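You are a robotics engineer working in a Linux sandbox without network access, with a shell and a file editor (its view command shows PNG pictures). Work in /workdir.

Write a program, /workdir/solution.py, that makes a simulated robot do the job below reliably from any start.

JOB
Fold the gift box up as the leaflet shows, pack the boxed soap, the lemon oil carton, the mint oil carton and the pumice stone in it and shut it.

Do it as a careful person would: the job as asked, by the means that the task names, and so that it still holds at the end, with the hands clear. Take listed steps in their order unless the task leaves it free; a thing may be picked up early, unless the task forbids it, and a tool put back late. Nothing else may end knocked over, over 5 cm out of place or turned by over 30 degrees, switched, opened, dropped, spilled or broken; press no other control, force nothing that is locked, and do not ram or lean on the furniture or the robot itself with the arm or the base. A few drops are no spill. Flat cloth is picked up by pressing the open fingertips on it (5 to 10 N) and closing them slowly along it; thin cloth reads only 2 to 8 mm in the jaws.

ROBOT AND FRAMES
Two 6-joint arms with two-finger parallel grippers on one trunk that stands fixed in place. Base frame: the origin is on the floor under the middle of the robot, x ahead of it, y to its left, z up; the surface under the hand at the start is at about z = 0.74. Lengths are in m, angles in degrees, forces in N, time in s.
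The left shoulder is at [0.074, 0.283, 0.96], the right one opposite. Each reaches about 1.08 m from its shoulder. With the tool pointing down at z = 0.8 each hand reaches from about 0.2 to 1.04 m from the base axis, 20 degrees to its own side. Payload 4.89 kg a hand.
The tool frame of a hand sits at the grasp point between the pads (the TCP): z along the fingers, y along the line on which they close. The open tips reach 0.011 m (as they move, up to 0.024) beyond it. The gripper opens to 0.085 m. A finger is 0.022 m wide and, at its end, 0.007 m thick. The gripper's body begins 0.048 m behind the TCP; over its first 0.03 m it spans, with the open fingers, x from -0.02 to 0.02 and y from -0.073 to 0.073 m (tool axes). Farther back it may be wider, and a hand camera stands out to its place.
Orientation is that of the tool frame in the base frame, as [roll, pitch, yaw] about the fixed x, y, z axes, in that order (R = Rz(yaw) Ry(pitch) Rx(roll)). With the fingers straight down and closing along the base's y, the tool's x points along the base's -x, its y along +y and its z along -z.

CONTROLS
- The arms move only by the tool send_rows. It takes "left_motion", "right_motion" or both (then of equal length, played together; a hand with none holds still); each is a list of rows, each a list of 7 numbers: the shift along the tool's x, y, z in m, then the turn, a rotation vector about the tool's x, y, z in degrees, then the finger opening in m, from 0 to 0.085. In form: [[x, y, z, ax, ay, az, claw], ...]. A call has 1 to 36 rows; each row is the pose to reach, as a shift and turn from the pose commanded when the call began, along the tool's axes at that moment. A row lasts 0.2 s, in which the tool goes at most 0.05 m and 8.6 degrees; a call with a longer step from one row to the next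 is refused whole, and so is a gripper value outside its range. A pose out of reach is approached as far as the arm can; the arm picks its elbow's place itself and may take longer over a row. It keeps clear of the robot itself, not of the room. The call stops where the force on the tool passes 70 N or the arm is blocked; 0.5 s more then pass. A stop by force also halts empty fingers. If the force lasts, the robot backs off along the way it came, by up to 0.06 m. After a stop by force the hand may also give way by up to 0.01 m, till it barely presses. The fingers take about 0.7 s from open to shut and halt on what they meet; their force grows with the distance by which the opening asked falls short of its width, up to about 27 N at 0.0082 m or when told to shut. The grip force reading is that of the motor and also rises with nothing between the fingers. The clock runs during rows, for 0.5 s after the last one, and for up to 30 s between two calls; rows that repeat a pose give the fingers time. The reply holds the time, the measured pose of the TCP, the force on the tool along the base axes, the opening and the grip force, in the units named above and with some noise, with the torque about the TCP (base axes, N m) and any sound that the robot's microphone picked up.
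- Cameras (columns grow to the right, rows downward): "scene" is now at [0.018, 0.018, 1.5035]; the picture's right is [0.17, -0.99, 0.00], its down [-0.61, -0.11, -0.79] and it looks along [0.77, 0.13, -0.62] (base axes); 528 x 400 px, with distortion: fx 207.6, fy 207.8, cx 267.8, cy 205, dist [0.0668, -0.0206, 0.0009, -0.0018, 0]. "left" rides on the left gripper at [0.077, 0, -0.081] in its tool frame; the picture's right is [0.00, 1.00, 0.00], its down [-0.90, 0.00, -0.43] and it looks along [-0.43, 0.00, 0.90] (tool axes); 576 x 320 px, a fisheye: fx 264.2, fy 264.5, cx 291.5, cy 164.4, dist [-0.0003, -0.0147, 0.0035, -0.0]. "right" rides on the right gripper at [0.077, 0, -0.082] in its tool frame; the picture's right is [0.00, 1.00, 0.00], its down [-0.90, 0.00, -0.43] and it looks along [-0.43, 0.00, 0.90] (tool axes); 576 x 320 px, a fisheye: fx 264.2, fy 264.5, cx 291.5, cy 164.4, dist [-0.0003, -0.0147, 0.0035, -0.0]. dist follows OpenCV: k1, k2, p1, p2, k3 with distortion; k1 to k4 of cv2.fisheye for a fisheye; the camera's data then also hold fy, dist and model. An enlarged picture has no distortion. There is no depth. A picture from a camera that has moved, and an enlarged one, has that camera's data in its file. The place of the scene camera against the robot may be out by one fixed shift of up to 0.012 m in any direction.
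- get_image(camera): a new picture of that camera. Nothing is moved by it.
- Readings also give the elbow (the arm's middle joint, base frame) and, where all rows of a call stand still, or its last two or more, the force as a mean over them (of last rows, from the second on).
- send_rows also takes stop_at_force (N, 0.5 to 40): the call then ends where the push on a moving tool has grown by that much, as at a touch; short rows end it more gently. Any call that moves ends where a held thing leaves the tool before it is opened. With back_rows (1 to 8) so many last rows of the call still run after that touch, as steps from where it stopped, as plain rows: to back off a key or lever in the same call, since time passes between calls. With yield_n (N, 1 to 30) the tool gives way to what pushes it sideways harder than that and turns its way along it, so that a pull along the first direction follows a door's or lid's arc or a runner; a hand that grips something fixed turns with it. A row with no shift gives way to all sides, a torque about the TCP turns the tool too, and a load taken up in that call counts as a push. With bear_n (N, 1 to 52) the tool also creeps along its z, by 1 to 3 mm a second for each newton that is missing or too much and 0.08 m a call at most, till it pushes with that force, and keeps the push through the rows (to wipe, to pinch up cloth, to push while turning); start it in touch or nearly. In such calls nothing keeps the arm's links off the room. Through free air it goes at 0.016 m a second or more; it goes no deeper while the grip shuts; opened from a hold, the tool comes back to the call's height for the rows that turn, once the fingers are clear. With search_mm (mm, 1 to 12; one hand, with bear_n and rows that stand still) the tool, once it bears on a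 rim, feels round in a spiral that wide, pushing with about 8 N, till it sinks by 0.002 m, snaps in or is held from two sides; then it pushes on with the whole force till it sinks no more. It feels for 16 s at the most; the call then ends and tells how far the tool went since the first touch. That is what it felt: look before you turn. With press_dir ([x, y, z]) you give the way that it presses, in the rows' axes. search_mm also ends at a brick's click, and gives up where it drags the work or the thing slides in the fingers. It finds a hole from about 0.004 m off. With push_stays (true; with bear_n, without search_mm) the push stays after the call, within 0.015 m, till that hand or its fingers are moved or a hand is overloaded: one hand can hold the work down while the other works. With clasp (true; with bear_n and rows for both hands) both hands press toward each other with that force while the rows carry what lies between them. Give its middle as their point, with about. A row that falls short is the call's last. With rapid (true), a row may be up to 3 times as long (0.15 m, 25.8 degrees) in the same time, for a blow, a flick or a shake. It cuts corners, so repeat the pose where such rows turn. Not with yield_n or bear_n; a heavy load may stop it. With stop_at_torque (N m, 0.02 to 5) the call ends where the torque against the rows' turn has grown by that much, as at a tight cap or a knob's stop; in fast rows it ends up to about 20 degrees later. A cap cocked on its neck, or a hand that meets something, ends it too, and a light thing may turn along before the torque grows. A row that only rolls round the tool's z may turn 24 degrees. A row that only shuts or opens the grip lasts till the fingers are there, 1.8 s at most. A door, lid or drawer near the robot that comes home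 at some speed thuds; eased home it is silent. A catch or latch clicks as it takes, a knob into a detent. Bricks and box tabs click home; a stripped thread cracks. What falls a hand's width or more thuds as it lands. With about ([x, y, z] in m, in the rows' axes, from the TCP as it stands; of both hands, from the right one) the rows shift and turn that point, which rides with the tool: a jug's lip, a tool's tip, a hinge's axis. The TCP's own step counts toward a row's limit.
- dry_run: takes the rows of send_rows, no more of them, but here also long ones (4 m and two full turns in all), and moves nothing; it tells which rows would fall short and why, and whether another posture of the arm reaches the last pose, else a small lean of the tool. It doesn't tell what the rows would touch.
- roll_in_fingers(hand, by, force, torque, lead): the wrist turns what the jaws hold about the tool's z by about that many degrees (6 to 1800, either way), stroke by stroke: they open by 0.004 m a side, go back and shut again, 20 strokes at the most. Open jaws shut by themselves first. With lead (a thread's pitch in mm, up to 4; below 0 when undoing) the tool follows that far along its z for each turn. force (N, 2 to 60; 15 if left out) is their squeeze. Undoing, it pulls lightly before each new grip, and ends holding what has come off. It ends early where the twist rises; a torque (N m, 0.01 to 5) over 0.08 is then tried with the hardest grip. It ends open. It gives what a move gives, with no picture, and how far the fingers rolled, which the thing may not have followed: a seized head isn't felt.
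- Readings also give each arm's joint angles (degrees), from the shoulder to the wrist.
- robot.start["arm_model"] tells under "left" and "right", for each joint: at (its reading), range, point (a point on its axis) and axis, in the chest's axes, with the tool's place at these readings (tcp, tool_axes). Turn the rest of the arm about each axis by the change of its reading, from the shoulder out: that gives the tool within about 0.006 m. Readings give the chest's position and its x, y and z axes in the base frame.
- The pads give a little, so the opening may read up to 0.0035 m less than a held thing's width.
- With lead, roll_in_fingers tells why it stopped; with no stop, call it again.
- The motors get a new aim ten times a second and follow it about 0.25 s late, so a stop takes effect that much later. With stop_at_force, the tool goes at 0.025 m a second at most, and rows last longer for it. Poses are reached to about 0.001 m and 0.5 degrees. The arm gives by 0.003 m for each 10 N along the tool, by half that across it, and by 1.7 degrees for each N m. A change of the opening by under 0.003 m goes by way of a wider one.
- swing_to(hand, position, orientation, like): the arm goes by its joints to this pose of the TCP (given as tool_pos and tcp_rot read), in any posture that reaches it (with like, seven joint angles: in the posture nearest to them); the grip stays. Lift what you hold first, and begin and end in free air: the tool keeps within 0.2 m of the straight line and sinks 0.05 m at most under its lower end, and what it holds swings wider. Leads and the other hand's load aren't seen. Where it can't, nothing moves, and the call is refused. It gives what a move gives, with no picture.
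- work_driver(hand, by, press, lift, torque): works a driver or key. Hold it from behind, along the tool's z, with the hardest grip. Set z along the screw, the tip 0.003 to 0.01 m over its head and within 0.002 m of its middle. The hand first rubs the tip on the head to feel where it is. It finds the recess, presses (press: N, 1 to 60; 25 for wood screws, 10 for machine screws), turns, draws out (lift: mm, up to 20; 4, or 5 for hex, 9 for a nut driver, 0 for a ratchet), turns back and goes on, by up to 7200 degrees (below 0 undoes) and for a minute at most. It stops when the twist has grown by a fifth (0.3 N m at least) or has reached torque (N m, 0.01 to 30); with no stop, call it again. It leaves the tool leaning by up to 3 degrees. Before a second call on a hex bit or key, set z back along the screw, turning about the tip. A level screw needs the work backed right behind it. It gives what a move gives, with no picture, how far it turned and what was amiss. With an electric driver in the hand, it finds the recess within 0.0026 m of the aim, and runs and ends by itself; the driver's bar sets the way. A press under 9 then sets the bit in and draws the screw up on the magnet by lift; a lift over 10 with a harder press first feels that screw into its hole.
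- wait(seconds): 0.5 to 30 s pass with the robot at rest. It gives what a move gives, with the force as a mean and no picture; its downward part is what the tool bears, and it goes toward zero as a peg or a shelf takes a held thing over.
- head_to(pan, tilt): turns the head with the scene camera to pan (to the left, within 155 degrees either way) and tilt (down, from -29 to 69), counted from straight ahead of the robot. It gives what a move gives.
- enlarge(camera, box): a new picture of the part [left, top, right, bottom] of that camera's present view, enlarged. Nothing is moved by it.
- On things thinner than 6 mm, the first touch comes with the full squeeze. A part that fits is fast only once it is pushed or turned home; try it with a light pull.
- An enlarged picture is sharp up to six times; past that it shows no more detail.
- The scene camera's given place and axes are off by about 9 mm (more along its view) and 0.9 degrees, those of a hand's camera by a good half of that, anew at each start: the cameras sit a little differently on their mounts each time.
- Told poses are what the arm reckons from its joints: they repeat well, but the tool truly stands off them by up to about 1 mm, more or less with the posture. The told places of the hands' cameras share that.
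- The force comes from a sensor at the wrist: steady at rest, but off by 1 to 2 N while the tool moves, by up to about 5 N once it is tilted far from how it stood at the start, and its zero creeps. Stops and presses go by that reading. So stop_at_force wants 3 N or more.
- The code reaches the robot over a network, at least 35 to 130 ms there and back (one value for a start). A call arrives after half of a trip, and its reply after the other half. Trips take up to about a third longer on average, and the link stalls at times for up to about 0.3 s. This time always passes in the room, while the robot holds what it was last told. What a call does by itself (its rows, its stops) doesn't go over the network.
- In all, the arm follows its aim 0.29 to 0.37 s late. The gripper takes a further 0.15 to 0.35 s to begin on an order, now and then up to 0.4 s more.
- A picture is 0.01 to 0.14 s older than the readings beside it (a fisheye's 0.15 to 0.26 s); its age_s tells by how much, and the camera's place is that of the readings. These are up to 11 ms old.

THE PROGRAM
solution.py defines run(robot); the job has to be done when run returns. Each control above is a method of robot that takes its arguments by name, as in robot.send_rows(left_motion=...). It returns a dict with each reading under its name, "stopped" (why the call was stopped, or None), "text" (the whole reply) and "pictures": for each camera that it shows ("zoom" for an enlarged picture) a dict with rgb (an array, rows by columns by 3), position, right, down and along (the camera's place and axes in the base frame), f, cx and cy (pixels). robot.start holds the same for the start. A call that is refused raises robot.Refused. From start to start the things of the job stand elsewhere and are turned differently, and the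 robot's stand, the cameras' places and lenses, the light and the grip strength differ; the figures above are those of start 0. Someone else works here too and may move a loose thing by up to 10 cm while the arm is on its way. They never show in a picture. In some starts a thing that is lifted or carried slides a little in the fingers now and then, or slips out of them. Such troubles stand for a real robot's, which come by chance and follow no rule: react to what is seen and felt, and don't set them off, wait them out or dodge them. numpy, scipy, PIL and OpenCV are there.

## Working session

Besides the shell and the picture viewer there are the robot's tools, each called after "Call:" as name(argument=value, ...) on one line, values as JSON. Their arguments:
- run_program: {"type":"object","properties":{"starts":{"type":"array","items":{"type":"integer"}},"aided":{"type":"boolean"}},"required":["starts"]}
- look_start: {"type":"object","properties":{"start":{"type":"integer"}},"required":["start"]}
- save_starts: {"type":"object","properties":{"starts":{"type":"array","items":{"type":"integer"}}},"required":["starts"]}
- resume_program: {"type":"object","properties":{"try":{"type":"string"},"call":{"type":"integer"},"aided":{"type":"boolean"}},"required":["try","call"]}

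Start 0 reads:
t: 0.0
left_tool_pos: [0.6609, 0.3473, 0.9936]
left_tcp_rot: [-180.0, 0.0, -179.9]
left_ft_force: [0.0, 0.0, 0.0]
left_ft_torque: [0.0, 0.0, 0.0]
left_width: 0.0853
left_finger_force: 0.0
left_joint angles: [-5.9, 16.5, 0.0, 93.1, 109.7, 90.0, -5.8]
left_elbow: [0.1809, 0.4249, 1.3671]
right_tool_pos: [0.5912, -0.1758, 1.0319]
right_tcp_rot: [179.9, 0.0, 179.9]
right_ft_force: [0.0, 0.0, 0.0]
right_ft_torque: [0.0, 0.0, 0.0]
right_width: 0.0853
right_finger_force: 0.0
right_joint angles: [11.4, 12.3, 0.0, 92.7, 105.0, 89.9, 11.5]
right_elbow: [0.1471, -0.3949, 1.3751]
chest position: [0.0, 0.0001, 0.9599]
chest axes: [[1.0, 0.0, 0.0], [0.0, 1.0, 0.0], [0.0, 0.0, 1.0]]
head pan, tilt: [9.8, 38.3]
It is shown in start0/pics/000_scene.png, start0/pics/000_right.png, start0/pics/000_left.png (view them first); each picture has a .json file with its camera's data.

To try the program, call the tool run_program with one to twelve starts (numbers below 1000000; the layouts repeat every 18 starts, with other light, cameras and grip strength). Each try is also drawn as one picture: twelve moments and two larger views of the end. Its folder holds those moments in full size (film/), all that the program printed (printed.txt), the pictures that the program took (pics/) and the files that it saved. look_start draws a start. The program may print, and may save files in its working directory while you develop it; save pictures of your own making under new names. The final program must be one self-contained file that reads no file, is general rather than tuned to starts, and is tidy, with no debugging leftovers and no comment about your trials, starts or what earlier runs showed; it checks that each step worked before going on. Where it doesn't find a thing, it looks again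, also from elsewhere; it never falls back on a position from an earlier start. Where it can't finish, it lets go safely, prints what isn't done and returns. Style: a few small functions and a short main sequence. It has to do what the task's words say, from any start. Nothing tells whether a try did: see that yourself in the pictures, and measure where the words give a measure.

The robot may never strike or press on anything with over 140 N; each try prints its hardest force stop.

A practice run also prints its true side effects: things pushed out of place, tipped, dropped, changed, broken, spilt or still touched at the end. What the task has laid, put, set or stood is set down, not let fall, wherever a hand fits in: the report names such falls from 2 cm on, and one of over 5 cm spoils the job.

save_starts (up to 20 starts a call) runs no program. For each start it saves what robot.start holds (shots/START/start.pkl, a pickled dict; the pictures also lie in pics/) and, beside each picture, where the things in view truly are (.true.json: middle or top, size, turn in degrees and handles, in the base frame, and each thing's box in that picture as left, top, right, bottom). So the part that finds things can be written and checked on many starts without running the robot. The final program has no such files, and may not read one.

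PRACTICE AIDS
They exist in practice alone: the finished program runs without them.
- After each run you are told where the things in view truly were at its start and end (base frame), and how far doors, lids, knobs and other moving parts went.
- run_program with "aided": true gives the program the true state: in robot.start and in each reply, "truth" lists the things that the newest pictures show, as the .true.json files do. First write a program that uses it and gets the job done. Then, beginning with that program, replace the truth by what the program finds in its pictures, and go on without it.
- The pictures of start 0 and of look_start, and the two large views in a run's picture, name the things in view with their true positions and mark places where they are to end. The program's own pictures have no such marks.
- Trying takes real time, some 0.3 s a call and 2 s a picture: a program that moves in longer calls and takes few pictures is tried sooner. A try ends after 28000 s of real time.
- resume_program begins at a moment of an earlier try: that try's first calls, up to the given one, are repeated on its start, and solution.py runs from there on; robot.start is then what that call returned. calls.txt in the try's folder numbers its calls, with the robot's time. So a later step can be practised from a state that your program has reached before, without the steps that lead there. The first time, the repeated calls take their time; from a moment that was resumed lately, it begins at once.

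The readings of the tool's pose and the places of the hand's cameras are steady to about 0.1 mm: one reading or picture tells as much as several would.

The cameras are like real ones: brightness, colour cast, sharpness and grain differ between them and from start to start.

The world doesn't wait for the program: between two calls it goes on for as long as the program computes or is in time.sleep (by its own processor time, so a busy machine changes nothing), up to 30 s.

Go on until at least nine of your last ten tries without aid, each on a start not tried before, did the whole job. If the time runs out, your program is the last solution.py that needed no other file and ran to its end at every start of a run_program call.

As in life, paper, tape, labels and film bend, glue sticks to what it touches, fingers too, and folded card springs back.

```bash
cd /workdir; ls -laR . | head -50; cat start0/pics/*.json; nproc; free -g; python3 -V; pip list 2>/dev/null
```

```text
.:
total 16
drwxr-xr-x  4 agent agent 4096 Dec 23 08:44 .
drwxr-xr-x 22 root  root  4096 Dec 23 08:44 ..
drwxr-xr-x  2 agent agent 4096 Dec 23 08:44 pics
drwxr-xr-x  3 agent agent 4096 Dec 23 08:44 start0

./pics:
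total 8
drwxr-xr-x 2 agent agent 4096 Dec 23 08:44 .
drwxr-xr-x 4 agent agent 4096 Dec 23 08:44 ..

./start0:
total 12
drwxr-xr-x 3 agent agent 4096 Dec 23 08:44 .
drwxr-xr-x 4 agent agent 4096 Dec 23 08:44 ..
drwxr-xr-x 2 agent agent 4096 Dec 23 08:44 pics

./start0/pics:
total 832
drwxr-xr-x 2 agent agent   4096 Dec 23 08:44 .
drwxr-xr-x 3 agent agent   4096 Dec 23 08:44 ..
-rw-r--r-- 1 agent agent    266 Jan  1  1970 000_left.json
-rw-r--r-- 1 agent agent 278008 Jan  1  1970 000_left.png
-rw-r--r-- 1 agent agent    270 Jan  1  1970 000_right.json
-rw-r--r-- 1 agent agent 263448 Jan  1  1970 000_right.png
-rw-r--r-- 1 agent agent    275 Jan  1  1970 000_scene.json
-rw-r--r-- 1 agent agent 283019 Jan  1  1970 000_scene.png
{"position": [0.5838, 0.3459, 1.075], "right": [-0.0023, 1.0, 0.001], "down": [0.902, 0.0016, 0.4319], "along": [0.4319, 0.0019, -0.902], "f": 264.2, "cx": 291.5, "cy": 164.4, "fy": 264.5, "dist": [-0.0003, -0.0147, 0.0035, -0.0], "model": "fisheye", "age_s": 0.174}{"position": [0.5148, -0.1755, 1.113], "right": [0.0014, 1.0, 0.0015], "down": [0.9022, -0.0019, 0.4314], "along": [0.4314, 0.0007, -0.9022], "f": 264.2, "cx": 291.5, "cy": 164.4, "fy": 264.5, "dist": [-0.0003, -0.0147, 0.0035, -0.0], "model": "fisheye", "age_s": 0.236}{"position": [0.018, 0.018, 1.5035], "right": [0.1706, -0.9853, 0.0], "down": [-0.6102, -0.1056, -0.7852], "along": [0.7737, 0.1339, -0.6193], "f": 207.6, "cx": 267.8, "cy": 205.0, "fy": 207.8, "dist": [0.0668, -0.0206, 0.0009, -0.0018, 0], "model": "radial", "age_s": 0.038}2
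               total        used        free      shared  buff/cache   available
Mem:               3           0           3           0           0           3
Swap:              0           0           0
Python 3.13.15
```

View /workdir/start0/pics/000_scene.png

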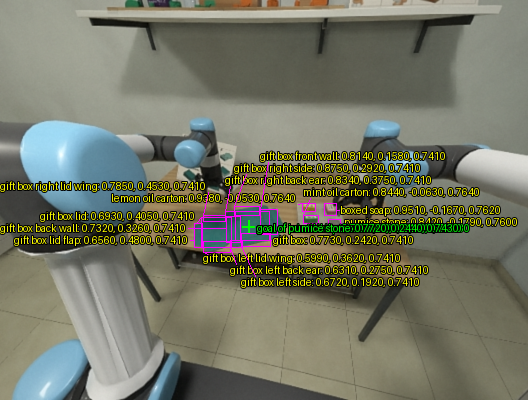

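View /workdir/start0/pics/000_left.png

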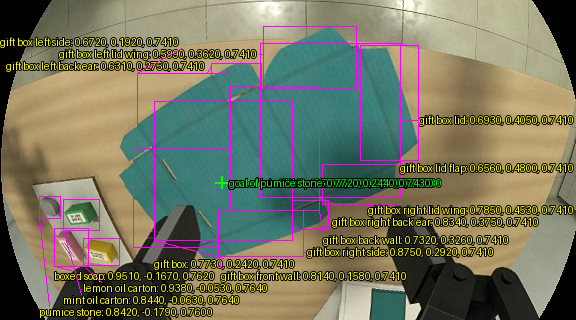

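View /workdir/start0/pics/000_right.png

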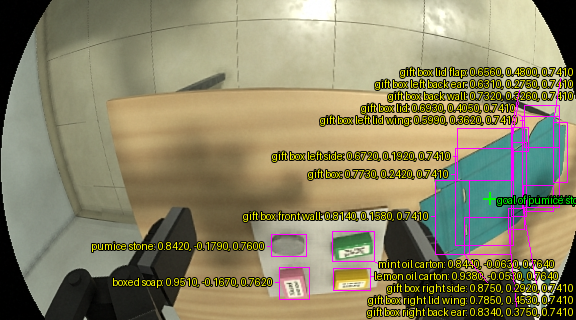

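Call:
save_starts(starts=[0,1,2,3,4,5,6,7,8,9,10,11,12,13,14,15,16,17])

```text
shots/0: start.pkl, pics/000_scene.true.json, pics/000_right.true.json, pics/000_left.true.json
shots/1: start.pkl, pics/000_scene.true.json, pics/000_right.true.json, pics/000_left.true.json
shots/2: start.pkl, pics/000_scene.true.json, pics/000_right.true.json, pics/000_left.true.json
shots/3: start.pkl, pics/000_scene.true.json, pics/000_right.true.json, pics/000_left.true.json
shots/4: start.pkl, pics/000_scene.true.json, pics/000_right.true.json, pics/000_left.true.json
shots/5: start.pkl, pics/000_scene.true.json, pics/000_right.true.json, pics/000_left.true.json
shots/6: start.pkl, pics/000_scene.true.json, pics/000_right.true.json, pics/000_left.true.json
shots/7: start.pkl, pics/000_scene.true.json, pics/000_right.true.json, pics/000_left.true.json
shots/8: start.pkl, pics/000_scene.true.json, pics/000_right.true.json, pics/000_left.true.json
shots/9: start.pkl, pics/000_scene.true.json, pics/000_right.true.json, pics/000_left.true.json
shots/10: start.pkl, pics/000_scene.true.json, pics/000_right.true.json, pics/000_left.true.json
shots/11: start.pkl, pics/000_scene.true.json, pics/000_right.true.json, pics/000_left.true.json
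shots/12: start.pkl, pics/000_scene.true.json, pics/000_right.true.json, pics/000_left.true.json
shots/13: start.pkl, pics/000_scene.true.json, pics/000_right.true.json, pics/000_left.true.json
shots/14: start.pkl, pics/000_scene.true.json, pics/000_right.true.json, pics/000_left.true.json
shots/15: start.pkl, pics/000_scene.true.json, pics/000_right.true.json, pics/000_left.true.json
shots/16: start.pkl, pics/000_scene.true.json, pics/000_right.true.json, pics/000_left.true.json
shots/17: start.pkl, pics/000_scene.true.json, pics/000_right.true.json, pics/000_left.true.json
```

Call:
look_start(start=1)

```text
t: 0.0
left_tool_pos: [0.5703, 0.2839, 1.0385]
left_tcp_rot: [180.0, 0.0, -180.0]
left_ft_force: [0.0, 0.0, 0.0]
left_ft_torque: [0.0, 0.0, 0.0]
left_width: 0.0852
left_finger_force: 0.1
left_joint angles: [0.2, 4.4, 0.0, 100.8, 105.3, 90.0, 0.2]
left_elbow: [0.093, 0.413, 1.3841]
right_tool_pos: [0.5453, -0.234, 0.979]
right_tcp_rot: [-180.0, 0.0, 180.0]
right_ft_force: [0.0, 0.0, 0.0]
right_ft_torque: [0.0, 0.0, 0.0]
right_width: 0.0852
right_finger_force: 0.0
right_joint angles: [6.1, 6.1, 0.0, 108.3, 114.3, 90.0, 6.0]
right_elbow: [0.104, -0.408, 1.3828]
chest position: [0.0002, 0.0001, 0.96]
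chest axes: [[1.0, 0.0, 0.0], [0.0, 1.0, 0.0], [0.0, 0.0, 1.0]]
head pan, tilt: [12.0, 47.1]
pictures: runs/002_start1/pics/000_scene.png, runs/002_start1/pics/000_right.png, runs/002_start1/pics/000_left.png
```

```bash
cd /workdir; ls shots/0 shots/0/pics; cat shots/0/pics/000_left.true.json; echo; cat shots/0/pics/000_scene.true.json; python3 -c "
import pickle
s=pickle.load(open('shots/0/start.pkl','rb'))
for k,v in s.items():
    if k=='pictures':
        for c,p in v.items(): print(c,{a:(b if a!='rgb' else b.shape) for a,b in p.items()})
    else: print(k,':',v)
"
```

```text
shots/0:
pics
start.pkl

shots/0/pics:
000_left.json
000_left.png
000_left.true.json
000_right.json
000_right.png
000_right.true.json
000_scene.json
000_scene.png
000_scene.true.json
{"time_s": 0.0, "things": [{"name": "gift box", "centre": [0.773, 0.242, 0.741], "size": [0.183, 0.143, 0.003], "yaw": 26.0, "tilt": 0, "foot_top_z": [0.74, 0.743], "box": [154, 101, 292, 240]}, {"name": "boxed soap", "centre": [0.951, -0.167, 0.762], "size": [0.072, 0.046, 0.026], "yaw": -170.0, "tilt": 0, "foot_top_z": [0.749, 0.775], "box": [54, 228, 88, 266]}, {"name": "gift box inside", "top": [0.772, 0.244, 0.743], "size": [0.156, 0.106], "yaw": 26.0}, {"name": "lemon oil carton", "centre": [0.938, -0.053, 0.764], "size": [0.068, 0.03, 0.03], "yaw": -90.0, "tilt": 0, "foot_top_z": [0.749, 0.779], "box": [83, 238, 119, 265]}, {"name": "mint oil carton", "centre": [0.844, -0.063, 0.764], "size": [0.068, 0.03, 0.03], "yaw": -79.0, "tilt": 0, "foot_top_z": [0.749, 0.779], "box": [63, 199, 99, 230]}, {"name": "pumice stone", "centre": [0.842, -0.179, 0.76], "size": [0.058, 0.038, 0.023], "yaw": -94.0, "tilt": 0, "foot_top_z": [0.749, 0.772], "box": [39, 196, 60, 218]}, {"name": "gift box left lid wing", "centre":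 [0.599, 0.362, 0.741], "handles": [[0.585, 0.366, 0.741]], "moves": "turns", "axis": [-0.44, 0.9, 0.0], "pivot": [0.615, 0.367, 0.741], "now": 0.0, "shut_open": [90.0, 0.0], "box": [263, 26, 356, 89]}, {"name": "gift box lid", "centre": [0.693, 0.405, 0.741], "moves": "turns", "axis": [0.9, 0.44, 0.0], "pivot": [0.723, 0.345, 0.741], "now": 0.0, "shut_open": [90.0, 0.0], "box": [260, 43, 400, 197]}, {"name": "gift box back wall", "centre": [0.732, 0.326, 0.741], "moves": "turns", "axis": [0.9, 0.44, 0.0], "pivot": [0.742, 0.306, 0.741], "now": -0.0, "shut_open": [90.0, 0.0], "box": [230, 86, 319, 210]}, {"name": "gift box left back ear", "centre": [0.631, 0.275, 0.741], "handles": [[0.631, 0.296, 0.741]], "moves": "turns", "axis": [0.9, 0.44, 0.0], "pivot": [0.641, 0.253, 0.741], "now": 0.0, "shut_open": [90.0, 0.0], "box": [211, 63, 261, 101]}, {"name": "gift box lid flap", "centre": [0.656, 0.48, 0.741], "handles": [[0.652, 0.489, 0.741]], "moves": "turns", "axis": [0.9, 0.44, 0.0], "pivot": [0.664, 0.464, 0.741], "now": 0.0, "shut_open": [90.0, 0.0], "box": [360, 45, 418, 160]}, {"name": "gift box left side", "centre": [0.672, 0.192, 0.741], "moves": "turns", "axis": [-0.44, 0.9, 0.0], "pivot": [0.691, 0.202, 0.741], "now": 0.0, "shut_open": [90.0, 0.0], "box": [137, 73, 229, 148]}, {"name": "gift box right lid wing", "centre": [0.785, 0.453, 0.741], "handles": [[0.79, 0.466, 0.741]], "moves": "turns", "axis": [0.44, -0.9, 0.0], "pivot": [0.771, 0.443, 0.741], "now": 0.0, "shut_open": [90.0, 0.0], "box": [322, 164, 397, 204]}, {"name": "gift box right back ear", "centre": [0.834, 0.375, 0.741], "handles": [[0.822, 0.389, 0.741]], "moves": "turns", "axis": [0.9, 0.44, 0.0], "pivot": [0.845, 0.354, 0.741], "now": 0.0, "shut_open": [90.0, 0.0], "box": [292, 200, 328, 229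]}, {"name": "gift box right side", "centre": [0.875, 0.292, 0.741], "moves": "turns", "axis": [0.44, -0.9, 0.0], "pivot": [0.855, 0.283, 0.741], "now": 0.0, "shut_open": [90.0, 0.0], "box": [218, 210, 303, 256]}, {"name": "gift box front wall", "centre": [0.814, 0.158, 0.741], "moves": "turns", "axis": [-0.9, -0.44, 0.0], "pivot": [0.805, 0.178, 0.741], "now": -0.0, "shut_open": [90.0, 0.0], "box": [133, 148, 217, 247]}]}
{"time_s": 0.0, "things": [{"name": "gift box", "centre": [0.773, 0.242, 0.741], "size": [0.183, 0.143, 0.003], "yaw": 26.0, "tilt": 0, "foot_top_z": [0.74, 0.743], "box": [235, 211, 269, 240]}, {"name": "boxed soap", "centre": [0.951, -0.167, 0.762], "size": [0.072, 0.046, 0.026], "yaw": -170.0, "tilt": 0, "foot_top_z": [0.749, 0.775], "box": [324, 203, 336, 215]}, {"name": "gift box inside", "top": [0.772, 0.244, 0.743], "size": [0.156, 0.106], "yaw": 26.0}, {"name": "lemon oil carton", "centre": [0.938, -0.053, 0.764], "size": [0.068, 0.03, 0.03], "yaw": -90.0, "tilt": 0, "foot_top_z": [0.749, 0.779], "box": [302, 203, 315, 211]}, {"name": "mint oil carton", "centre": [0.844, -0.063, 0.764], "size": [0.068, 0.03, 0.03], "yaw": -79.0, "tilt": 0, "foot_top_z": [0.749, 0.779], "box": [303, 215, 318, 223]}, {"name": "pumice stone", "centre": [0.842, -0.179, 0.76], "size": [0.058, 0.038, 0.023], "yaw": -94.0, "tilt": 0, "foot_top_z": [0.749, 0.772], "box": [328, 219, 340, 226]}, {"name": "gift box left lid wing", "centre": [0.599, 0.362, 0.741], "handles": [[0.585, 0.366, 0.741]], "moves": "turns", "axis": [-0.44, 0.9, 0.0], "pivot": [0.615, 0.367, 0.741], "now": 0.0, "shut_open": [90.0, 0.0], "box": [203, 241, 230, 252]}, {"name": "gift box lid", "centre": [0.693, 0.405, 0.741], "moves": "turns", "axis": [0.9, 0.44, 0.0], "pivot": [0.723, 0.345, 0.741],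 "now": 0.0, "shut_open": [90.0, 0.0], "box": [201, 217, 231, 247]}, {"name": "gift box back wall", "centre": [0.732, 0.326, 0.741], "moves": "turns", "axis": [0.9, 0.44, 0.0], "pivot": [0.742, 0.306, 0.741], "now": -0.0, "shut_open": [90.0, 0.0], "box": [226, 216, 240, 242]}, {"name": "gift box left back ear", "centre": [0.631, 0.275, 0.741], "handles": [[0.631, 0.296, 0.741]], "moves": "turns", "axis": [0.9, 0.44, 0.0], "pivot": [0.641, 0.253, 0.741], "now": 0.0, "shut_open": [90.0, 0.0], "box": [230, 240, 242, 247]}, {"name": "gift box lid flap", "centre": [0.656, 0.48, 0.741], "handles": [[0.652, 0.489, 0.741]], "moves": "turns", "axis": [0.9, 0.44, 0.0], "pivot": [0.664, 0.464, 0.741], "now": 0.0, "shut_open": [90.0, 0.0], "box": [194, 223, 202, 247]}, {"name": "gift box left side", "centre": [0.672, 0.192, 0.741], "moves": "turns", "axis": [-0.44, 0.9, 0.0], "pivot": [0.691, 0.202, 0.741], "now": 0.0, "shut_open": [90.0, 0.0], "box": [241, 233, 270, 246]}, {"name": "gift box right lid wing", "centre": [0.785, 0.453, 0.741], "handles": [[0.79, 0.466, 0.741]], "moves": "turns", "axis": [0.44, -0.9, 0.0], "pivot": [0.771, 0.443, 0.741], "now": 0.0, "shut_open": [90.0, 0.0], "box": [203, 215, 225, 221]}, {"name": "gift box right back ear", "centre": [0.834, 0.375, 0.741], "handles": [[0.822, 0.389, 0.741]], "moves": "turns", "axis": [0.9, 0.44, 0.0], "pivot": [0.845, 0.354, 0.741], "now": 0.0, "shut_open": [90.0, 0.0], "box": [225, 211, 235, 216]}, {"name": "gift box right side", "centre": [0.875, 0.292, 0.741], "moves": "turns", "axis": [0.44, -0.9, 0.0], "pivot": [0.855, 0.283, 0.741], "now": 0.0, "shut_open": [90.0, 0.0], "box": [234, 206, 259, 215]}, {"name": "gift box front wall", "centre": [0.814, 0.158, 0.741], "moves": "turns", "axis": [-0.9, -0.44, 0.0], "pivot":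 [0.805, 0.178, 0.741], "now": -0.0, "shut_open": [90.0, 0.0], "box": [260, 209, 277, 234]}]}stopped : None
text : t: 0.0
left_tool_pos: [0.6609, 0.3473, 0.9936]
left_tcp_rot: [-180.0, 0.0, -179.9]
left_ft_force: [0.0, 0.0, 0.0]
left_ft_torque: [0.0, 0.0, 0.0]
left_width: 0.0853
left_finger_force: 0.0
left_joint angles: [-5.9, 16.5, 0.0, 93.1, 109.7, 90.0, -5.8]
left_elbow: [0.1809, 0.4249, 1.3671]
right_tool_pos: [0.5912, -0.1758, 1.0319]
right_tcp_rot: [179.9, 0.0, 179.9]
right_ft_force: [0.0, 0.0, 0.0]
right_ft_torque: [0.0, 0.0, 0.0]
right_width: 0.0853
right_finger_force: 0.0
right_joint angles: [11.4, 12.3, 0.0, 92.7, 105.0, 89.9, 11.5]
right_elbow: [0.1471, -0.3949, 1.3751]
chest position: [0.0, 0.0001, 0.9599]
chest axes: [[1.0, 0.0, 0.0], [0.0, 1.0, 0.0], [0.0, 0.0, 1.0]]
head pan, tilt: [9.8, 38.3]
t : 0.0
left_tool_pos : [0.6609, 0.3473, 0.9936]
left_tcp_rot : [-180.0, 0.0, -179.9]
left_ft_force : [0.0, 0.0, 0.0]
left_ft_torque : [0.0, 0.0, 0.0]
left_width : 0.0853
left_finger_force : 0.0
left_joint angles : [-5.9, 16.5, 0.0, 93.1, 109.7, 90.0, -5.8]
left_elbow : [0.1809, 0.4249, 1.3671]
right_tool_pos : [0.5912, -0.1758, 1.0319]
right_tcp_rot : [179.9, 0.0, 179.9]
right_ft_force : [0.0, 0.0, 0.0]
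right_ft_torque : [0.0, 0.0, 0.0]
right_width : 0.0853
right_finger_force : 0.0
right_joint angles : [11.4, 12.3, 0.0, 92.7, 105.0, 89.9, 11.5]
right_elbow : [0.1471, -0.3949, 1.3751]
chest position : [0.0, 0.0001, 0.9599]
chest axes : [[1.0, 0.0, 0.0], [0.0, 1.0, 0.0], [0.0, 0.0, 1.0]]
head pan, tilt : [9.8, 38.3]
scene {'position': array([0.018 , 0.018 , 1.5035]), 'right': array([ 0.1706, -0.9853,  0.    ]), 'down': array([-0.6102, -0.1056, -0.7852]), 'along': array([ 0.7737,  0.1339, -0.6193]), 'f': 207.6, 'cx': 267.8, 'cy': 205.0, 'fy': 207.8, 'dist': array([ 0.0668, -0.0206,  0.0009, -0.0018,  0.    ]), 'model': 'radial', 'age_s': 0.038, 'rgb': (400, 528, 3)}
right {'position': array([ 0.5148, -0.1755,  1.113 ]), 'right': array([0.0014, 1.    , 0.0015]), 'down': array([ 0.9022, -0.0019,  0.4314]), 'along': array([ 4.314e-01,  7.000e-04, -9.022e-01]), 'f': 264.2, 'cx': 291.5, 'cy': 164.4, 'fy': 264.5, 'dist': array([-0.0003, -0.0147,  0.0035, -0.    ]), 'model': 'fisheye', 'age_s': 0.236, 'rgb': (320, 576, 3)}
left {'position': array([0.5838, 0.3459, 1.075 ]), 'right': array([-0.0023,  1.    ,  0.001 ]), 'down': array([0.902 , 0.0016, 0.4319]), 'along': array([ 0.4319,  0.0019, -0.902 ]), 'f': 264.2, 'cx': 291.5, 'cy': 164.4, 'fy': 264.5, 'dist': array([-0.0003, -0.0147,  0.0035, -0.    ]), 'model': 'fisheye', 'age_s': 0.174, 'rgb': (320, 576, 3)}
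arm_model : {'left': {'at': [-5.87, 16.52, 0.0, 93.15, 109.7, 90.04, -5.75], 'range': [[-170.0, 170.0], [-95.0, 112.0], [0.0, 0.0], [2.0, 164.0], [-66.0, 273.0], [-170.0, 170.0], [-175.0, 175.0]], 'point': [[0.06, 0.42, 0.0], [0.0741, 0.2827, 0.0], [0.0741, 0.2827, 0.0], [0.1809, 0.4254, 0.4075], [0.5481, 0.4631, 0.2755], [0.5611, 0.3368, 0.2755], [0.6606, 0.3471, 0.1756]], 'axis': [[0.0, 0.0, -1.0], [-0.1022, 0.9948, 0.0], [0.0, 0.0, 0.0], [-0.1022, 0.9948, 0.0], [0.1022, -0.9948, 0.0], [0.9948, 0.1022, 0.0006], [-0.0005, -0.0008, 1.0]], 'slides': [False, False, False, False, False, False, False], 'tcp': [0.6607, 0.3472, 0.0335], 'tool_axes': [[-1.0, -0.002, -0.0005], [-0.002, 1.0, 0.0008], [0.0005, 0.0008, -1.0]]}, 'right': {'at': [11.41, 12.31, 0.0, 92.69, 105.0, 89.93, 11.49], 'range': [[-170.0, 170.0], [-95.0, 112.0], [0.0, 0.0], [2.0, 164.0], [-66.0, 273.0], [-170.0, 170.0], [-175.0, 175.0]], 'point': [[0.06, -0.42, 0.0], [0.0327, -0.2847, 0.0], [0.0327, -0.2847, 0.0], [0.1474, -0.3952, 0.4152], [0.5186, -0.3203, 0.3138], [0.4935, -0.1958, 0.3138], [0.5915, -0.1759, 0.2138]], 'axis': [[0.0, 0.0, 1.0], [-0.1978, 0.9802, 0.0], [0.0, 0.0, 0.0], [-0.1978, 0.9802, 0.0], [0.1978, -0.9802, 0.0], [-0.9802, -0.1978, 0.0], [-0.0002, 0.0012, -1.0]], 'slides': [False, False, False, False, False, False, False], 'tcp': [0.5914, -0.1758, 0.0718], 'tool_axes': [[-1.0, 0.0014, 0.0002], [0.0014, 1.0, 0.0012], [-0.0002, 0.0012, -1.0]]}}
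```

View /workdir/shots/0/pics/000_scene.png

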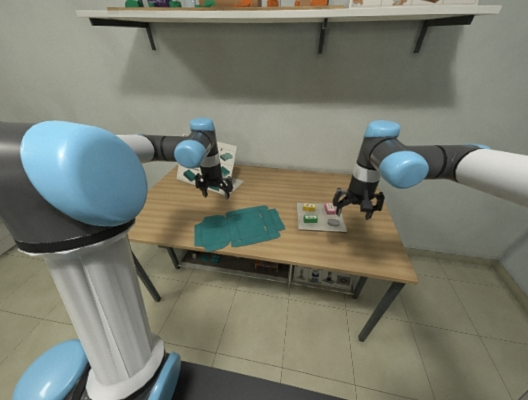

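View /workdir/shots/0/pics/000_left.png

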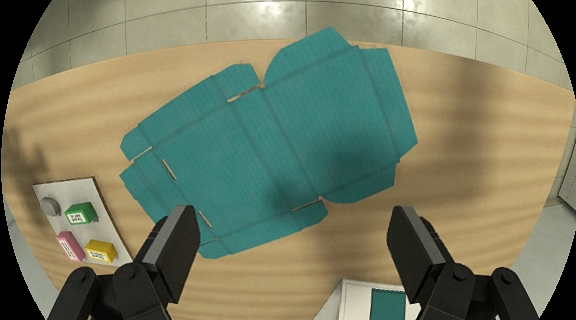

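```bash
cd /workdir; mkdir -p dev; cat > dev/mont.py <<'E'
import json,numpy as np
from PIL import Image
ims=[Image.open(f'shots/{i}/pics/000_scene.png').crop((100,100,440,320)) for i in range(18)]
W=Image.new('RGB',(340*5,220*4))
for i,m in enumerate(ims): W.paste(m,(340*(i%5),220*(i//5)))
W.save('dev/mont.png')
for i in range(18):
    T={}
    for c in ['scene','left','right']:
        for t in json.load(open(f'shots/{i}/pics/000_{c}.true.json'))['things']: T[t['name']]=t
    print(i,[ (n,T[n].get('centre',T[n].get('top')),T[n]['size'],T[n]['yaw']) for n in T if 'size' in T[n]], [n for n in T if 'size' not in T[n]] if i<2 else len(T))
E
python3 dev/mont.py
cat > solution.py <<'E'
def run(robot):
    s=robot.start
    print(dir(robot))
    r=robot.enlarge(camera='scene',box=[165,135,255,205])
    print(r['text'])
    r=robot.enlarge(camera='scene',box=[185,190,295,270])
    r=robot.enlarge(camera='left',box=[110,100,290,270])
    r=robot.enlarge(camera='left',box=[200,20,430,220])
E
```

```text
0 [('gift box', [0.773, 0.242, 0.741], [0.183, 0.143, 0.003], 26.0), ('boxed soap', [0.951, -0.167, 0.762], [0.072, 0.046, 0.026], -170.0), ('gift box inside', [0.772, 0.244, 0.743], [0.156, 0.106], 26.0), ('lemon oil carton', [0.938, -0.053, 0.764], [0.068, 0.03, 0.03], -90.0), ('mint oil carton', [0.844, -0.063, 0.764], [0.068, 0.03, 0.03], -79.0), ('pumice stone', [0.842, -0.179, 0.76], [0.058, 0.038, 0.023], -94.0)] ['gift box left lid wing', 'gift box lid', 'gift box back wall', 'gift box left back ear', 'gift box lid flap', 'gift box left side', 'gift box right lid wing', 'gift box right back ear', 'gift box right side', 'gift box front wall']
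1 [('gift box', [0.77, 0.253, 0.741], [0.183, 0.143, 0.003], -104.0), ('boxed soap', [0.772, -0.075, 0.762], [0.072, 0.046, 0.026], -4.0), ('gift box inside', [0.772, 0.252, 0.743], [0.156, 0.106], -104.0), ('lemon oil carton', [0.757, -0.189, 0.764], [0.068, 0.03, 0.03], 76.0), ('mint oil carton', [0.851, -0.201, 0.764], [0.068, 0.03, 0.03], 87.0), ('pumice stone', [0.881, -0.089, 0.76], [0.058, 0.038, 0.023], 72.0), ('goods board', [0.814, -0.141, 0.744], [0.22, 0.24, 0.009], -8.0)] ['gift box inner wall', 'gift box wall top', 'gift box front wall', 'gift box right front ear', 'gift box left front ear', 'gift box right side', 'gift box left side', 'gift box back wall', 'gift box right back ear']
2 [('gift box', [0.789, 0.129, 0.741], [0.183, 0.143, 0.003], 40.0), ('boxed soap', [0.781, -0.24, 0.762], [0.072, 0.046, 0.026], 92.0), ('gift box inside', [0.788, 0.13, 0.743], [0.156, 0.106], 40.0), ('lemon oil carton', [0.896, -0.244, 0.764], [0.068, 0.03, 0.03], 172.0), ('mint oil carton', [0.899, -0.149, 0.764], [0.068, 0.03, 0.03], -177.0), ('pumice stone', [0.785, -0.13, 0.76], [0.058, 0.038, 0.023], 168.0)] 16
3 [('gift box', [0.826, 0.244, 0.741], [0.183, 0.143, 0.003], 27.0), ('boxed soap', [0.876, -0.166, 0.762], [0.072, 0.046, 0.026], 161.0), ('gift box inside', [0.826, 0.245, 0.743], [0.156, 0.106], 27.0), ('lemon oil carton', [0.922, -0.06, 0.764], [0.068, 0.03, 0.03], -119.0), ('mint oil carton', [0.835, -0.023, 0.764], [0.068, 0.03, 0.03], -108.0), ('pumice stone', [0.775, -0.122, 0.76], [0.058, 0.038, 0.023], -123.0), ('goods board', [0.854, -0.091, 0.744], [0.22, 0.24, 0.009], 157.0)] 15
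4 [('gift box', [0.765, 0.321, 0.741], [0.183, 0.143, 0.003], 30.0), ('boxed soap', [0.977, -0.168, 0.762], [0.072, 0.046, 0.026], -123.0), ('gift box inside', [0.764, 0.322, 0.743], [0.156, 0.106], 30.0), ('lemon oil carton', [0.885, -0.099, 0.764], [0.068, 0.03, 0.03], -43.0), ('mint oil carton', [0.828, -0.174, 0.764], [0.068, 0.03, 0.03], -32.0), ('pumice stone', [0.911, -0.256, 0.76], [0.058, 0.038, 0.023], -47.0)] 16
5 [('gift box', [0.738, 0.227, 0.741], [0.183, 0.143, 0.003], -24.0), ('boxed soap', [0.799, -0.144, 0.762], [0.072, 0.046, 0.026], 70.0), ('gift box inside', [0.739, 0.229, 0.743], [0.156, 0.106], -24.0), ('lemon oil carton', [0.903, -0.191, 0.764], [0.068, 0.03, 0.03], 150.0), ('mint oil carton', [0.943, -0.105, 0.764], [0.068, 0.03, 0.03], 161.0), ('pumice stone', [0.844, -0.044, 0.76], [0.058, 0.038, 0.023], 146.0)] 16
6 [('gift box', [0.815, 0.318, 0.741], [0.183, 0.143, 0.003], 44.0), ('boxed soap', [0.855, -0.241, 0.762], [0.072, 0.046, 0.026], 112.0), ('gift box inside', [0.814, 0.319, 0.743], [0.156, 0.106], 44.0), ('lemon oil carton', [0.964, -0.205, 0.764], [0.068, 0.03, 0.03], -168.0), ('mint oil carton', [0.934, -0.115, 0.764], [0.068, 0.03, 0.03], -157.0), ('pumice stone', [0.82, -0.137, 0.76], [0.058, 0.038, 0.023], -172.0)] 16
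7 [('gift box', [0.78, 0.178, 0.741], [0.183, 0.143, 0.003], -94.0), ('boxed soap', [0.907, -0.15, 0.762], [0.072, 0.046, 0.026], -122.0), ('gift box inside', [0.782, 0.178, 0.743], [0.156, 0.106], -94.0), ('lemon oil carton', [0.814, -0.082, 0.764], [0.068, 0.03, 0.03], -42.0), ('mint oil carton', [0.758, -0.158, 0.764], [0.068, 0.03, 0.03], -31.0), ('pumice stone', [0.842, -0.238, 0.76], [0.058, 0.038, 0.023], -46.0), ('goods board', [0.829, -0.154, 0.744], [0.22, 0.24, 0.009], -126.0)] 16
8 [('gift box', [0.793, 0.217, 0.741], [0.183, 0.143, 0.003], -83.0), ('boxed soap', [0.792, -0.229, 0.762], [0.072, 0.046, 0.026], 113.0), ('gift box inside', [0.795, 0.217, 0.743], [0.156, 0.106], -83.0), ('lemon oil carton', [0.901, -0.192, 0.764], [0.068, 0.03, 0.03], -167.0), ('mint oil carton', [0.87, -0.102, 0.764], [0.068, 0.03, 0.03], -156.0), ('pumice stone', [0.756, -0.125, 0.76], [0.058, 0.038, 0.023], -171.0), ('goods board', [0.832, -0.163, 0.744], [0.22, 0.24, 0.009], 109.0)] 15
9 [('gift box', [0.787, -0.351, 0.741], [0.183, 0.143, 0.003], -157.0), ('boxed soap', [0.537, -0.641, 0.762], [0.072, 0.046, 0.026], 151.0), ('gift box inside', [0.788, -0.353, 0.743], [0.156, 0.106], -157.0), ('lemon oil carton', [0.599, -0.544, 0.764], [0.068, 0.03, 0.03], -129.0), ('mint oil carton', [0.519, -0.493, 0.764], [0.068, 0.03, 0.03], -118.0), ('pumice stone', [0.444, -0.582, 0.76], [0.058, 0.038, 0.023], -133.0), ('goods board', [0.527, -0.564, 0.744], [0.22, 0.24, 0.009], 147.0)] 16
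10 [('gift box', [0.819, 0.238, 0.741], [0.183, 0.143, 0.003], -1.0), ('boxed soap', [0.744, -0.045, 0.762], [0.072, 0.046, 0.026], 1.0), ('gift box inside', [0.819, 0.239, 0.743], [0.156, 0.106], -1.0), ('lemon oil carton', [0.738, -0.16, 0.764], [0.068, 0.03, 0.03], 81.0), ('mint oil carton', [0.833, -0.164, 0.764], [0.068, 0.03, 0.03], 92.0), ('pumice stone', [0.853, -0.05, 0.76], [0.058, 0.038, 0.023], 77.0), ('goods board', [0.791, -0.107, 0.744], [0.22, 0.24, 0.009], -3.0)] 16
11 [('gift box', [0.743, 0.225, 0.741], [0.183, 0.143, 0.003], -105.0), ('boxed soap', [0.766, -0.197, 0.762], [0.072, 0.046, 0.026], 109.0), ('gift box inside', [0.744, 0.225, 0.743], [0.156, 0.106], -105.0), ('lemon oil carton', [0.877, -0.167, 0.764], [0.068, 0.03, 0.03], -171.0), ('mint oil carton', [0.852, -0.075, 0.764], [0.068, 0.03, 0.03], -160.0), ('pumice stone', [0.737, -0.091, 0.76], [0.058, 0.038, 0.023], -175.0)] 16
12 [('gift box', [0.81, 0.151, 0.741], [0.183, 0.143, 0.003], 16.0), ('boxed soap', [0.781, -0.254, 0.762], [0.072, 0.046, 0.026], 107.0), ('gift box inside', [0.809, 0.153, 0.743], [0.156, 0.106], 16.0), ('lemon oil carton', [0.893, -0.228, 0.764], [0.068, 0.03, 0.03], -173.0), ('mint oil carton', [0.871, -0.135, 0.764], [0.068, 0.03, 0.03], -162.0), ('pumice stone', [0.756, -0.147, 0.76], [0.058, 0.038, 0.023], -177.0), ('goods board', [0.828, -0.192, 0.744], [0.22, 0.24, 0.009], 103.0)] 14
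13 [('gift box', [0.739, 0.205, 0.741], [0.183, 0.143, 0.003], -79.0), ('boxed soap', [0.951, -0.003, 0.762], [0.072, 0.046, 0.026], -88.0), ('gift box inside', [0.74, 0.205, 0.743], [0.156, 0.106], -79.0), ('lemon oil carton', [0.837, 0.001, 0.764], [0.068, 0.03, 0.03], -8.0), ('mint oil carton', [0.833, -0.094, 0.764], [0.068, 0.03, 0.03], 3.0), ('pumice stone', [0.948, -0.113, 0.76], [0.058, 0.038, 0.023], -12.0), ('goods board', [0.89, -0.051, 0.744], [0.22, 0.24, 0.009], -92.0)] 15
14 [('gift box', [0.857, 0.196, 0.741], [0.183, 0.143, 0.003], 64.0), ('boxed soap', [0.809, -0.174, 0.762], [0.072, 0.046, 0.026], 44.0), ('gift box inside', [0.855, 0.197, 0.743], [0.156, 0.106], 64.0), ('lemon oil carton', [0.883, -0.263, 0.764], [0.068, 0.03, 0.03], 124.0), ('mint oil carton', [0.956, -0.202, 0.764], [0.068, 0.03, 0.03], 135.0), ('pumice stone', [0.894, -0.104, 0.76], [0.058, 0.038, 0.023], 120.0)] 16
15 [('gift box', [0.805, 0.26, 0.741], [0.183, 0.143, 0.003], -74.0), ('boxed soap', [0.875, -0.159, 0.762], [0.072, 0.046, 0.026], -175.0), ('gift box inside', [0.807, 0.26, 0.743], [0.156, 0.106], -74.0), ('lemon oil carton', [0.873, -0.044, 0.764], [0.068, 0.03, 0.03], -95.0), ('mint oil carton', [0.778, -0.046, 0.764], [0.068, 0.03, 0.03], -84.0), ('pumice stone', [0.765, -0.161, 0.76], [0.058, 0.038, 0.023], -99.0), ('goods board', [0.824, -0.1, 0.744], [0.22, 0.24, 0.009], -179.0)] 16
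16 [('gift box', [0.853, 0.216, 0.741], [0.183, 0.143, 0.003], 103.0), ('boxed soap', [0.853, -0.051, 0.762], [0.072, 0.046, 0.026], -38.0), ('gift box inside', [0.852, 0.215, 0.743], [0.156, 0.106], 103.0), ('lemon oil carton', [0.776, -0.137, 0.764], [0.068, 0.03, 0.03], 42.0), ('mint oil carton', [0.846, -0.2, 0.764], [0.068, 0.03, 0.03], 53.0), ('pumice stone', [0.934, -0.125, 0.76], [0.058, 0.038, 0.023], 38.0)] 16
17 [('gift box', [0.741, 0.317, 0.741], [0.183, 0.143, 0.003], 26.0), ('boxed soap', [0.869, -0.082, 0.762], [0.072, 0.046, 0.026], -106.0), ('gift box inside', [0.74, 0.318, 0.743], [0.156, 0.106], 26.0), ('lemon oil carton', [0.76, -0.043, 0.764], [0.068, 0.03, 0.03], -26.0), ('mint oil carton', [0.728, -0.132, 0.764], [0.068, 0.03, 0.03], -15.0), ('pumice stone', [0.831, -0.185, 0.76], [0.058, 0.038, 0.023], -30.0)] 16
```

View /workdir/dev/mont.png

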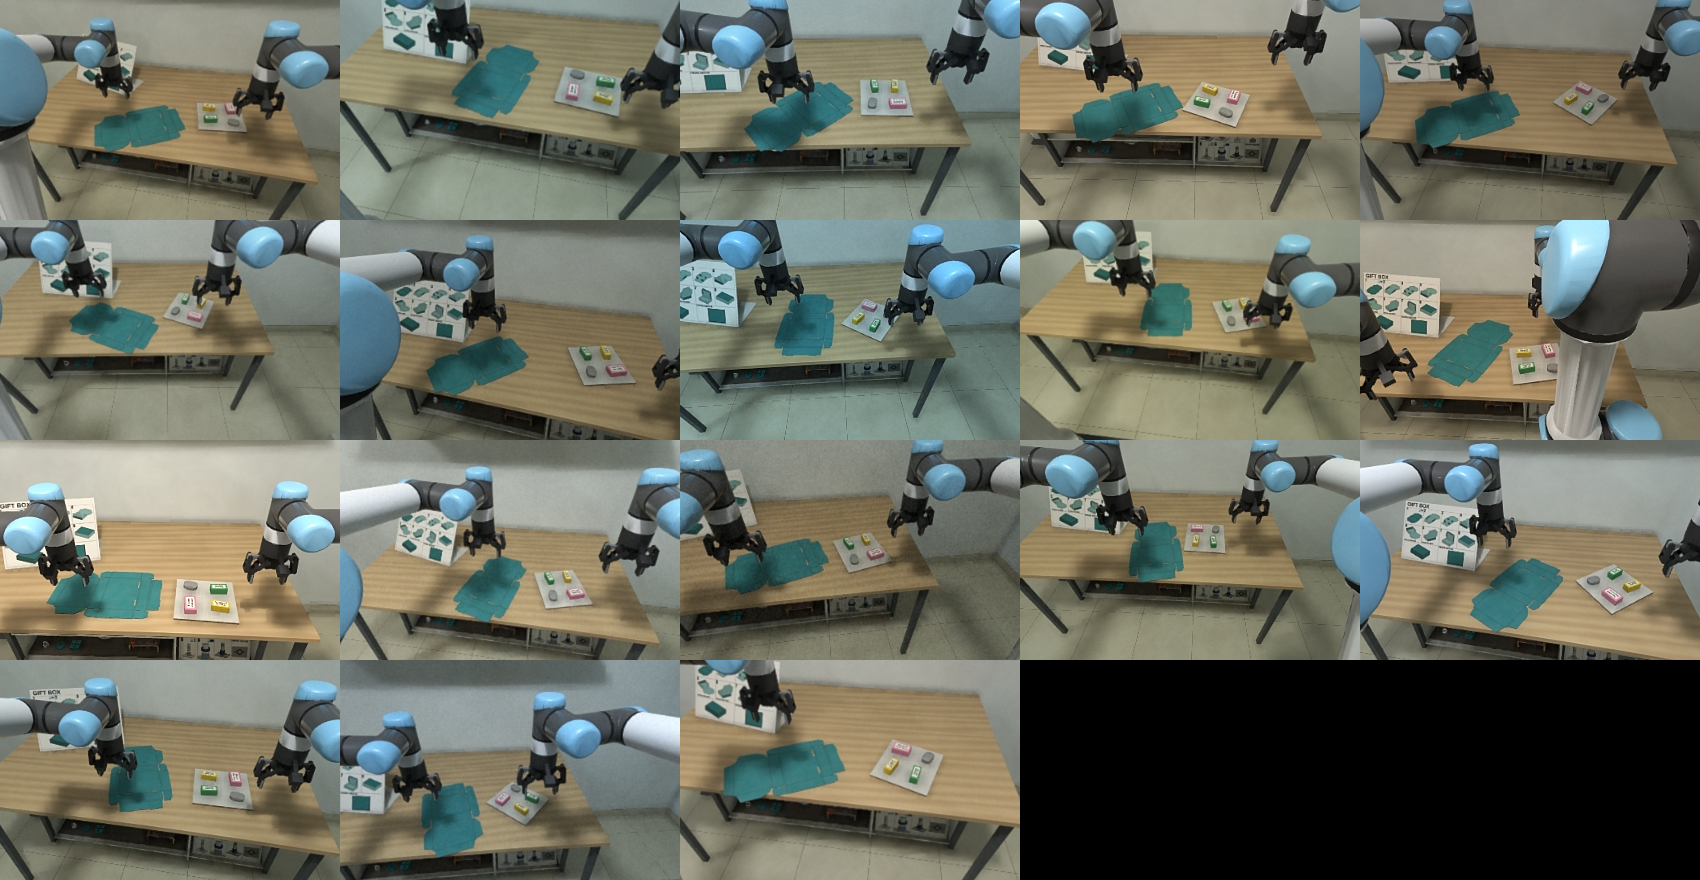

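Call:
run_program(starts=[0], aided=true)

```text
start 0: the program ran to its end; ended at 0 s after 4 calls; force stops 0; side effects: none; picture: runs/003_start0/film.png
truly, at the start (base frame, m): gift box middle [0.773, 0.242, 0.741], turned 26.0 degrees; boxed soap middle [0.951, -0.167, 0.762], turned -170.0 degrees; gift box inside top [0.772, 0.244, 0.743], turned 26.0 degrees; lemon oil carton middle [0.938, -0.053, 0.764], turned -90.0 degrees; mint oil carton middle [0.844, -0.063, 0.764], turned -79.0 degrees; pumice stone middle [0.842, -0.179, 0.76], turned -94.0 degrees; gift box left lid wing middle [0.599, 0.362, 0.741], turned to 0.0 degrees (shut 90.0, open 0.0); gift box lid middle [0.693, 0.405, 0.741], turned to 0.0 degrees (shut 90.0, open 0.0); gift box back wall middle [0.732, 0.326, 0.741], turned to -0.0 degrees (shut 90.0, open 0.0); gift box left back ear middle [0.631, 0.275, 0.741], turned to 0.0 degrees (shut 90.0, open 0.0); gift box lid flap middle [0.656, 0.48, 0.741], turned to 0.0 degrees (shut 90.0, open 0.0); gift box left side middle [0.672, 0.192, 0.741], turned to 0.0 degrees (shut 90.0, open 0.0); gift box right lid wing middle [0.785, 0.453, 0.741], turned to 0.0 degrees (shut 90.0, open 0.0); gift box right back ear middle [0.834, 0.375, 0.741], turned to 0.0 degrees (shut 90.0, open 0.0); gift box right side middle [0.875, 0.292, 0.741], turned to 0.0 degrees (shut 90.0, open 0.0); gift box front wall middle [0.814, 0.158, 0.741], turned to -0.0 degrees (shut 90.0, open 0.0)
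truly, at the end (base frame, m): gift box middle [0.773, 0.242, 0.741], turned 26.0 degrees; boxed soap middle [0.951, -0.167, 0.762], turned -170.0 degrees; gift box inside top [0.772, 0.244, 0.743], turned 26.0 degrees; lemon oil carton middle [0.938, -0.053, 0.764], turned -90.0 degrees; mint oil carton middle [0.844, -0.063, 0.764], turned -79.0 degrees; pumice stone middle [0.842, -0.179, 0.76], turned -94.0 degrees; gift box left lid wing middle [0.599, 0.362, 0.741], turned to 0.0 degrees (shut 90.0, open 0.0); gift box lid middle [0.693, 0.405, 0.741], turned to 0.0 degrees (shut 90.0, open 0.0); gift box back wall middle [0.732, 0.326, 0.741], turned to -0.0 degrees (shut 90.0, open 0.0); gift box left back ear middle [0.631, 0.275, 0.741], turned to 0.0 degrees (shut 90.0, open 0.0); gift box lid flap middle [0.656, 0.48, 0.741], turned to 0.0 degrees (shut 90.0, open 0.0); gift box left side middle [0.672, 0.192, 0.741], turned to 0.0 degrees (shut 90.0, open 0.0); gift box right lid wing middle [0.785, 0.453, 0.741], turned to 0.0 degrees (shut 90.0, open 0.0); gift box right back ear middle [0.834, 0.375, 0.741], turned to 0.0 degrees (shut 90.0, open 0.0); gift box right side middle [0.875, 0.292, 0.741], turned to 0.0 degrees (shut 90.0, open 0.0); gift box front wall middle [0.814, 0.158, 0.741], turned to -0.0 degrees (shut 90.0, open 0.0)
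truly, parts that move: gift box left lid wing turns from 90 (shut) to 0 (open) degrees: 0 at the start, 0 to 0 on the way, 0 at the end; gift box lid turns from 90 (shut) to 0 (open) degrees: 0 at the start, 0 to 0 on the way, 0 at the end; gift box back wall turns from 90 (shut) to 0 (open) degrees: -0 at the start, -0 to -0 on the way, -0 at the end; gift box left back ear turns from 90 (shut) to 0 (open) degrees: 0 at the start, 0 to 0 on the way, 0 at the end; gift box lid flap turns from 90 (shut) to 0 (open) degrees: 0 at the start, 0 to 0 on the way, 0 at the end; gift box left side turns from 90 (shut) to 0 (open) degrees: 0 at the start, 0 to 0 on the way, 0 at the end; gift box right lid wing turns from 90 (shut) to 0 (open) degrees: 0 at the start, 0 to 0 on the way, 0 at the end; gift box right back ear turns from 90 (shut) to 0 (open) degrees: 0 at the start, 0 to 0 on the way, 0 at the end
['Refused', '__class__', '__delattr__', '__dict__', '__dir__', '__doc__', '__eq__', '__firstlineno__', '__format__', '__ge__', '__getattr__', '__getattribute__', '__getstate__', '__gt__', '__hash__', '__init__', '__init_subclass__', '__le__', '__lt__', '__module__', '__ne__', '__new__', '__reduce__', '__reduce_ex__', '__repr__', '__setattr__', '__sizeof__', '__static_attributes__', '__str__', '__subclasshook__', '__weakref__', '_answer', '_n', 'start']
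5.75 times; it has an f, cx and cy of its own
```

```bash
cd /workdir; ls runs/003_start0 runs/003_start0/*; cat runs/003_start0/calls.txt; cat > solution.py <<'E'
def run(robot):
    s=robot.start
    r=robot.enlarge(camera='scene',box=[98,145,190,220])
    print(r['text'])
    r=robot.enlarge(camera='scene',box=[100,150,145,190])
    r=robot.enlarge(camera='scene',box=[140,150,185,190])
E
```

```text
runs/003_start0/calls.txt
runs/003_start0/film.png
runs/003_start0/printed.txt
runs/003_start0/solution.py

runs/003_start0:
calls.txt
film
film.png
pics
printed.txt
solution.py

runs/003_start0/film:
00_0s.png
01_0s.png
02_0s.png
03_0s.png
04_0s.png
05_0s.png
06_0s.png
07_0s.png
08_0s.png
09_0s.png
10_0s.png
11_0s.png

runs/003_start0/pics:
000_left.json
000_left.png
000_right.json
000_right.png
000_scene.json
000_scene.png
001_zoom.json
001_zoom.png
002_zoom.json
002_zoom.png
003_zoom.json
003_zoom.png
004_zoom.json
004_zoom.png
1 0.1 s enlarge
2 0.2 s enlarge
3 0.2 s enlarge
4 0.3 s enlarge
```

Call:
run_program(starts=[9], aided=true)

```text
start 9: the program ran to its end; ended at 0 s after 3 calls; force stops 0; side effects: none; picture: runs/004_start9/film.png
truly, at the start (base frame, m): gift box middle [0.787, -0.351, 0.741], turned -157.0 degrees; boxed soap middle [0.537, -0.641, 0.762], turned 151.0 degrees; gift box inside top [0.788, -0.353, 0.743], turned -157.0 degrees; lemon oil carton middle [0.599, -0.544, 0.764], turned -129.0 degrees; mint oil carton middle [0.519, -0.493, 0.764], turned -118.0 degrees; pumice stone middle [0.444, -0.582, 0.76], turned -133.0 degrees; goods board middle [0.527, -0.564, 0.744], turned 147.0 degrees; gift box inner wall middle [0.731, -0.22, 0.741], turned to 0.0 degrees (shut 90.0, open 0.0); gift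 box right back ear middle [0.72, -0.481, 0.741], turned to 0.0 degrees (shut 90.0, open 0.0); gift box wall top middle [0.74, -0.243, 0.741], turned to -0.0 degrees (shut 90.0, open 0.0); gift box right front ear middle [0.646, -0.308, 0.741], turned to -0.0 degrees (shut 90.0, open 0.0); gift box right lid wing middle [0.765, -0.561, 0.741], turned to 0.0 degrees (shut 90.0, open 0.0); gift box right side middle [0.683, -0.396, 0.741], turned to 0.0 degrees (shut 90.0, open 0.0); gift box front wall middle [0.75, -0.265, 0.741], turned to -0.0 degrees (shut 90.0, open 0.0); gift box left front ear middle [0.853, -0.219, 0.741], turned to -0.0 degrees (shut 90.0, open 0.0); gift box back wall middle [0.824, -0.437, 0.741], turned to -0.0 degrees (shut 90.0, open 0.0)
truly, at the end (base frame, m): gift box middle [0.787, -0.351, 0.741], turned -157.0 degrees; boxed soap middle [0.537, -0.641, 0.762], turned 151.0 degrees; gift box inside top [0.788, -0.353, 0.743], turned -157.0 degrees; lemon oil carton middle [0.599, -0.544, 0.764], turned -129.0 degrees; mint oil carton middle [0.519, -0.493, 0.764], turned -118.0 degrees; pumice stone middle [0.444, -0.582, 0.76], turned -133.0 degrees; goods board middle [0.527, -0.564, 0.744], turned 147.0 degrees; gift box inner wall middle [0.731, -0.22, 0.741], turned to 0.0 degrees (shut 90.0, open 0.0); gift box right back ear middle [0.72, -0.481, 0.741], turned to 0.0 degrees (shut 90.0, open 0.0); gift box wall top middle [0.74, -0.243, 0.741], turned to -0.0 degrees (shut 90.0, open 0.0); gift box right front ear middle [0.646, -0.308, 0.741], turned to -0.0 degrees (shut 90.0, open 0.0); gift box right lid wing middle [0.765, -0.561, 0.741], turned to 0.0 degrees (shut 90.0, open 0.0); gift box right side middle [0.683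, -0.396, 0.741], turned to 0.0 degrees (shut 90.0, open 0.0); gift box front wall middle [0.75, -0.265, 0.741], turned to -0.0 degrees (shut 90.0, open 0.0); gift box left front ear middle [0.853, -0.219, 0.741], turned to -0.0 degrees (shut 90.0, open 0.0); gift box back wall middle [0.824, -0.437, 0.741], turned to -0.0 degrees (shut 90.0, open 0.0)
truly, parts that move: gift box inner wall turns from 90 (shut) to 0 (open) degrees: 0 at the start, 0 to 0 on the way, 0 at the end; gift box right back ear turns from 90 (shut) to 0 (open) degrees: 0 at the start, 0 to 0 on the way, 0 at the end; gift box wall top turns from 90 (shut) to 0 (open) degrees: -0 at the start, -0 to -0 on the way, -0 at the end; gift box right front ear turns from 90 (shut) to 0 (open) degrees: -0 at the start, -0 to -0 on the way, -0 at the end; gift box right lid wing turns from 90 (shut) to 0 (open) degrees: 0 at the start, 0 to 0 on the way, 0 at the end; gift box right side turns from 90 (shut) to 0 (open) degrees: 0 at the start, 0 to 0 on the way, 0 at the end; gift box front wall turns from 90 (shut) to 0 (open) degrees: -0 at the start, -0 to -0 on the way, -0 at the end; gift box left front ear turns from 90 (shut) to 0 (open) degrees: -0 at the start, -0 to -0 on the way, -0 at the end
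5.39 times; it has an f, cx and cy of its own
```

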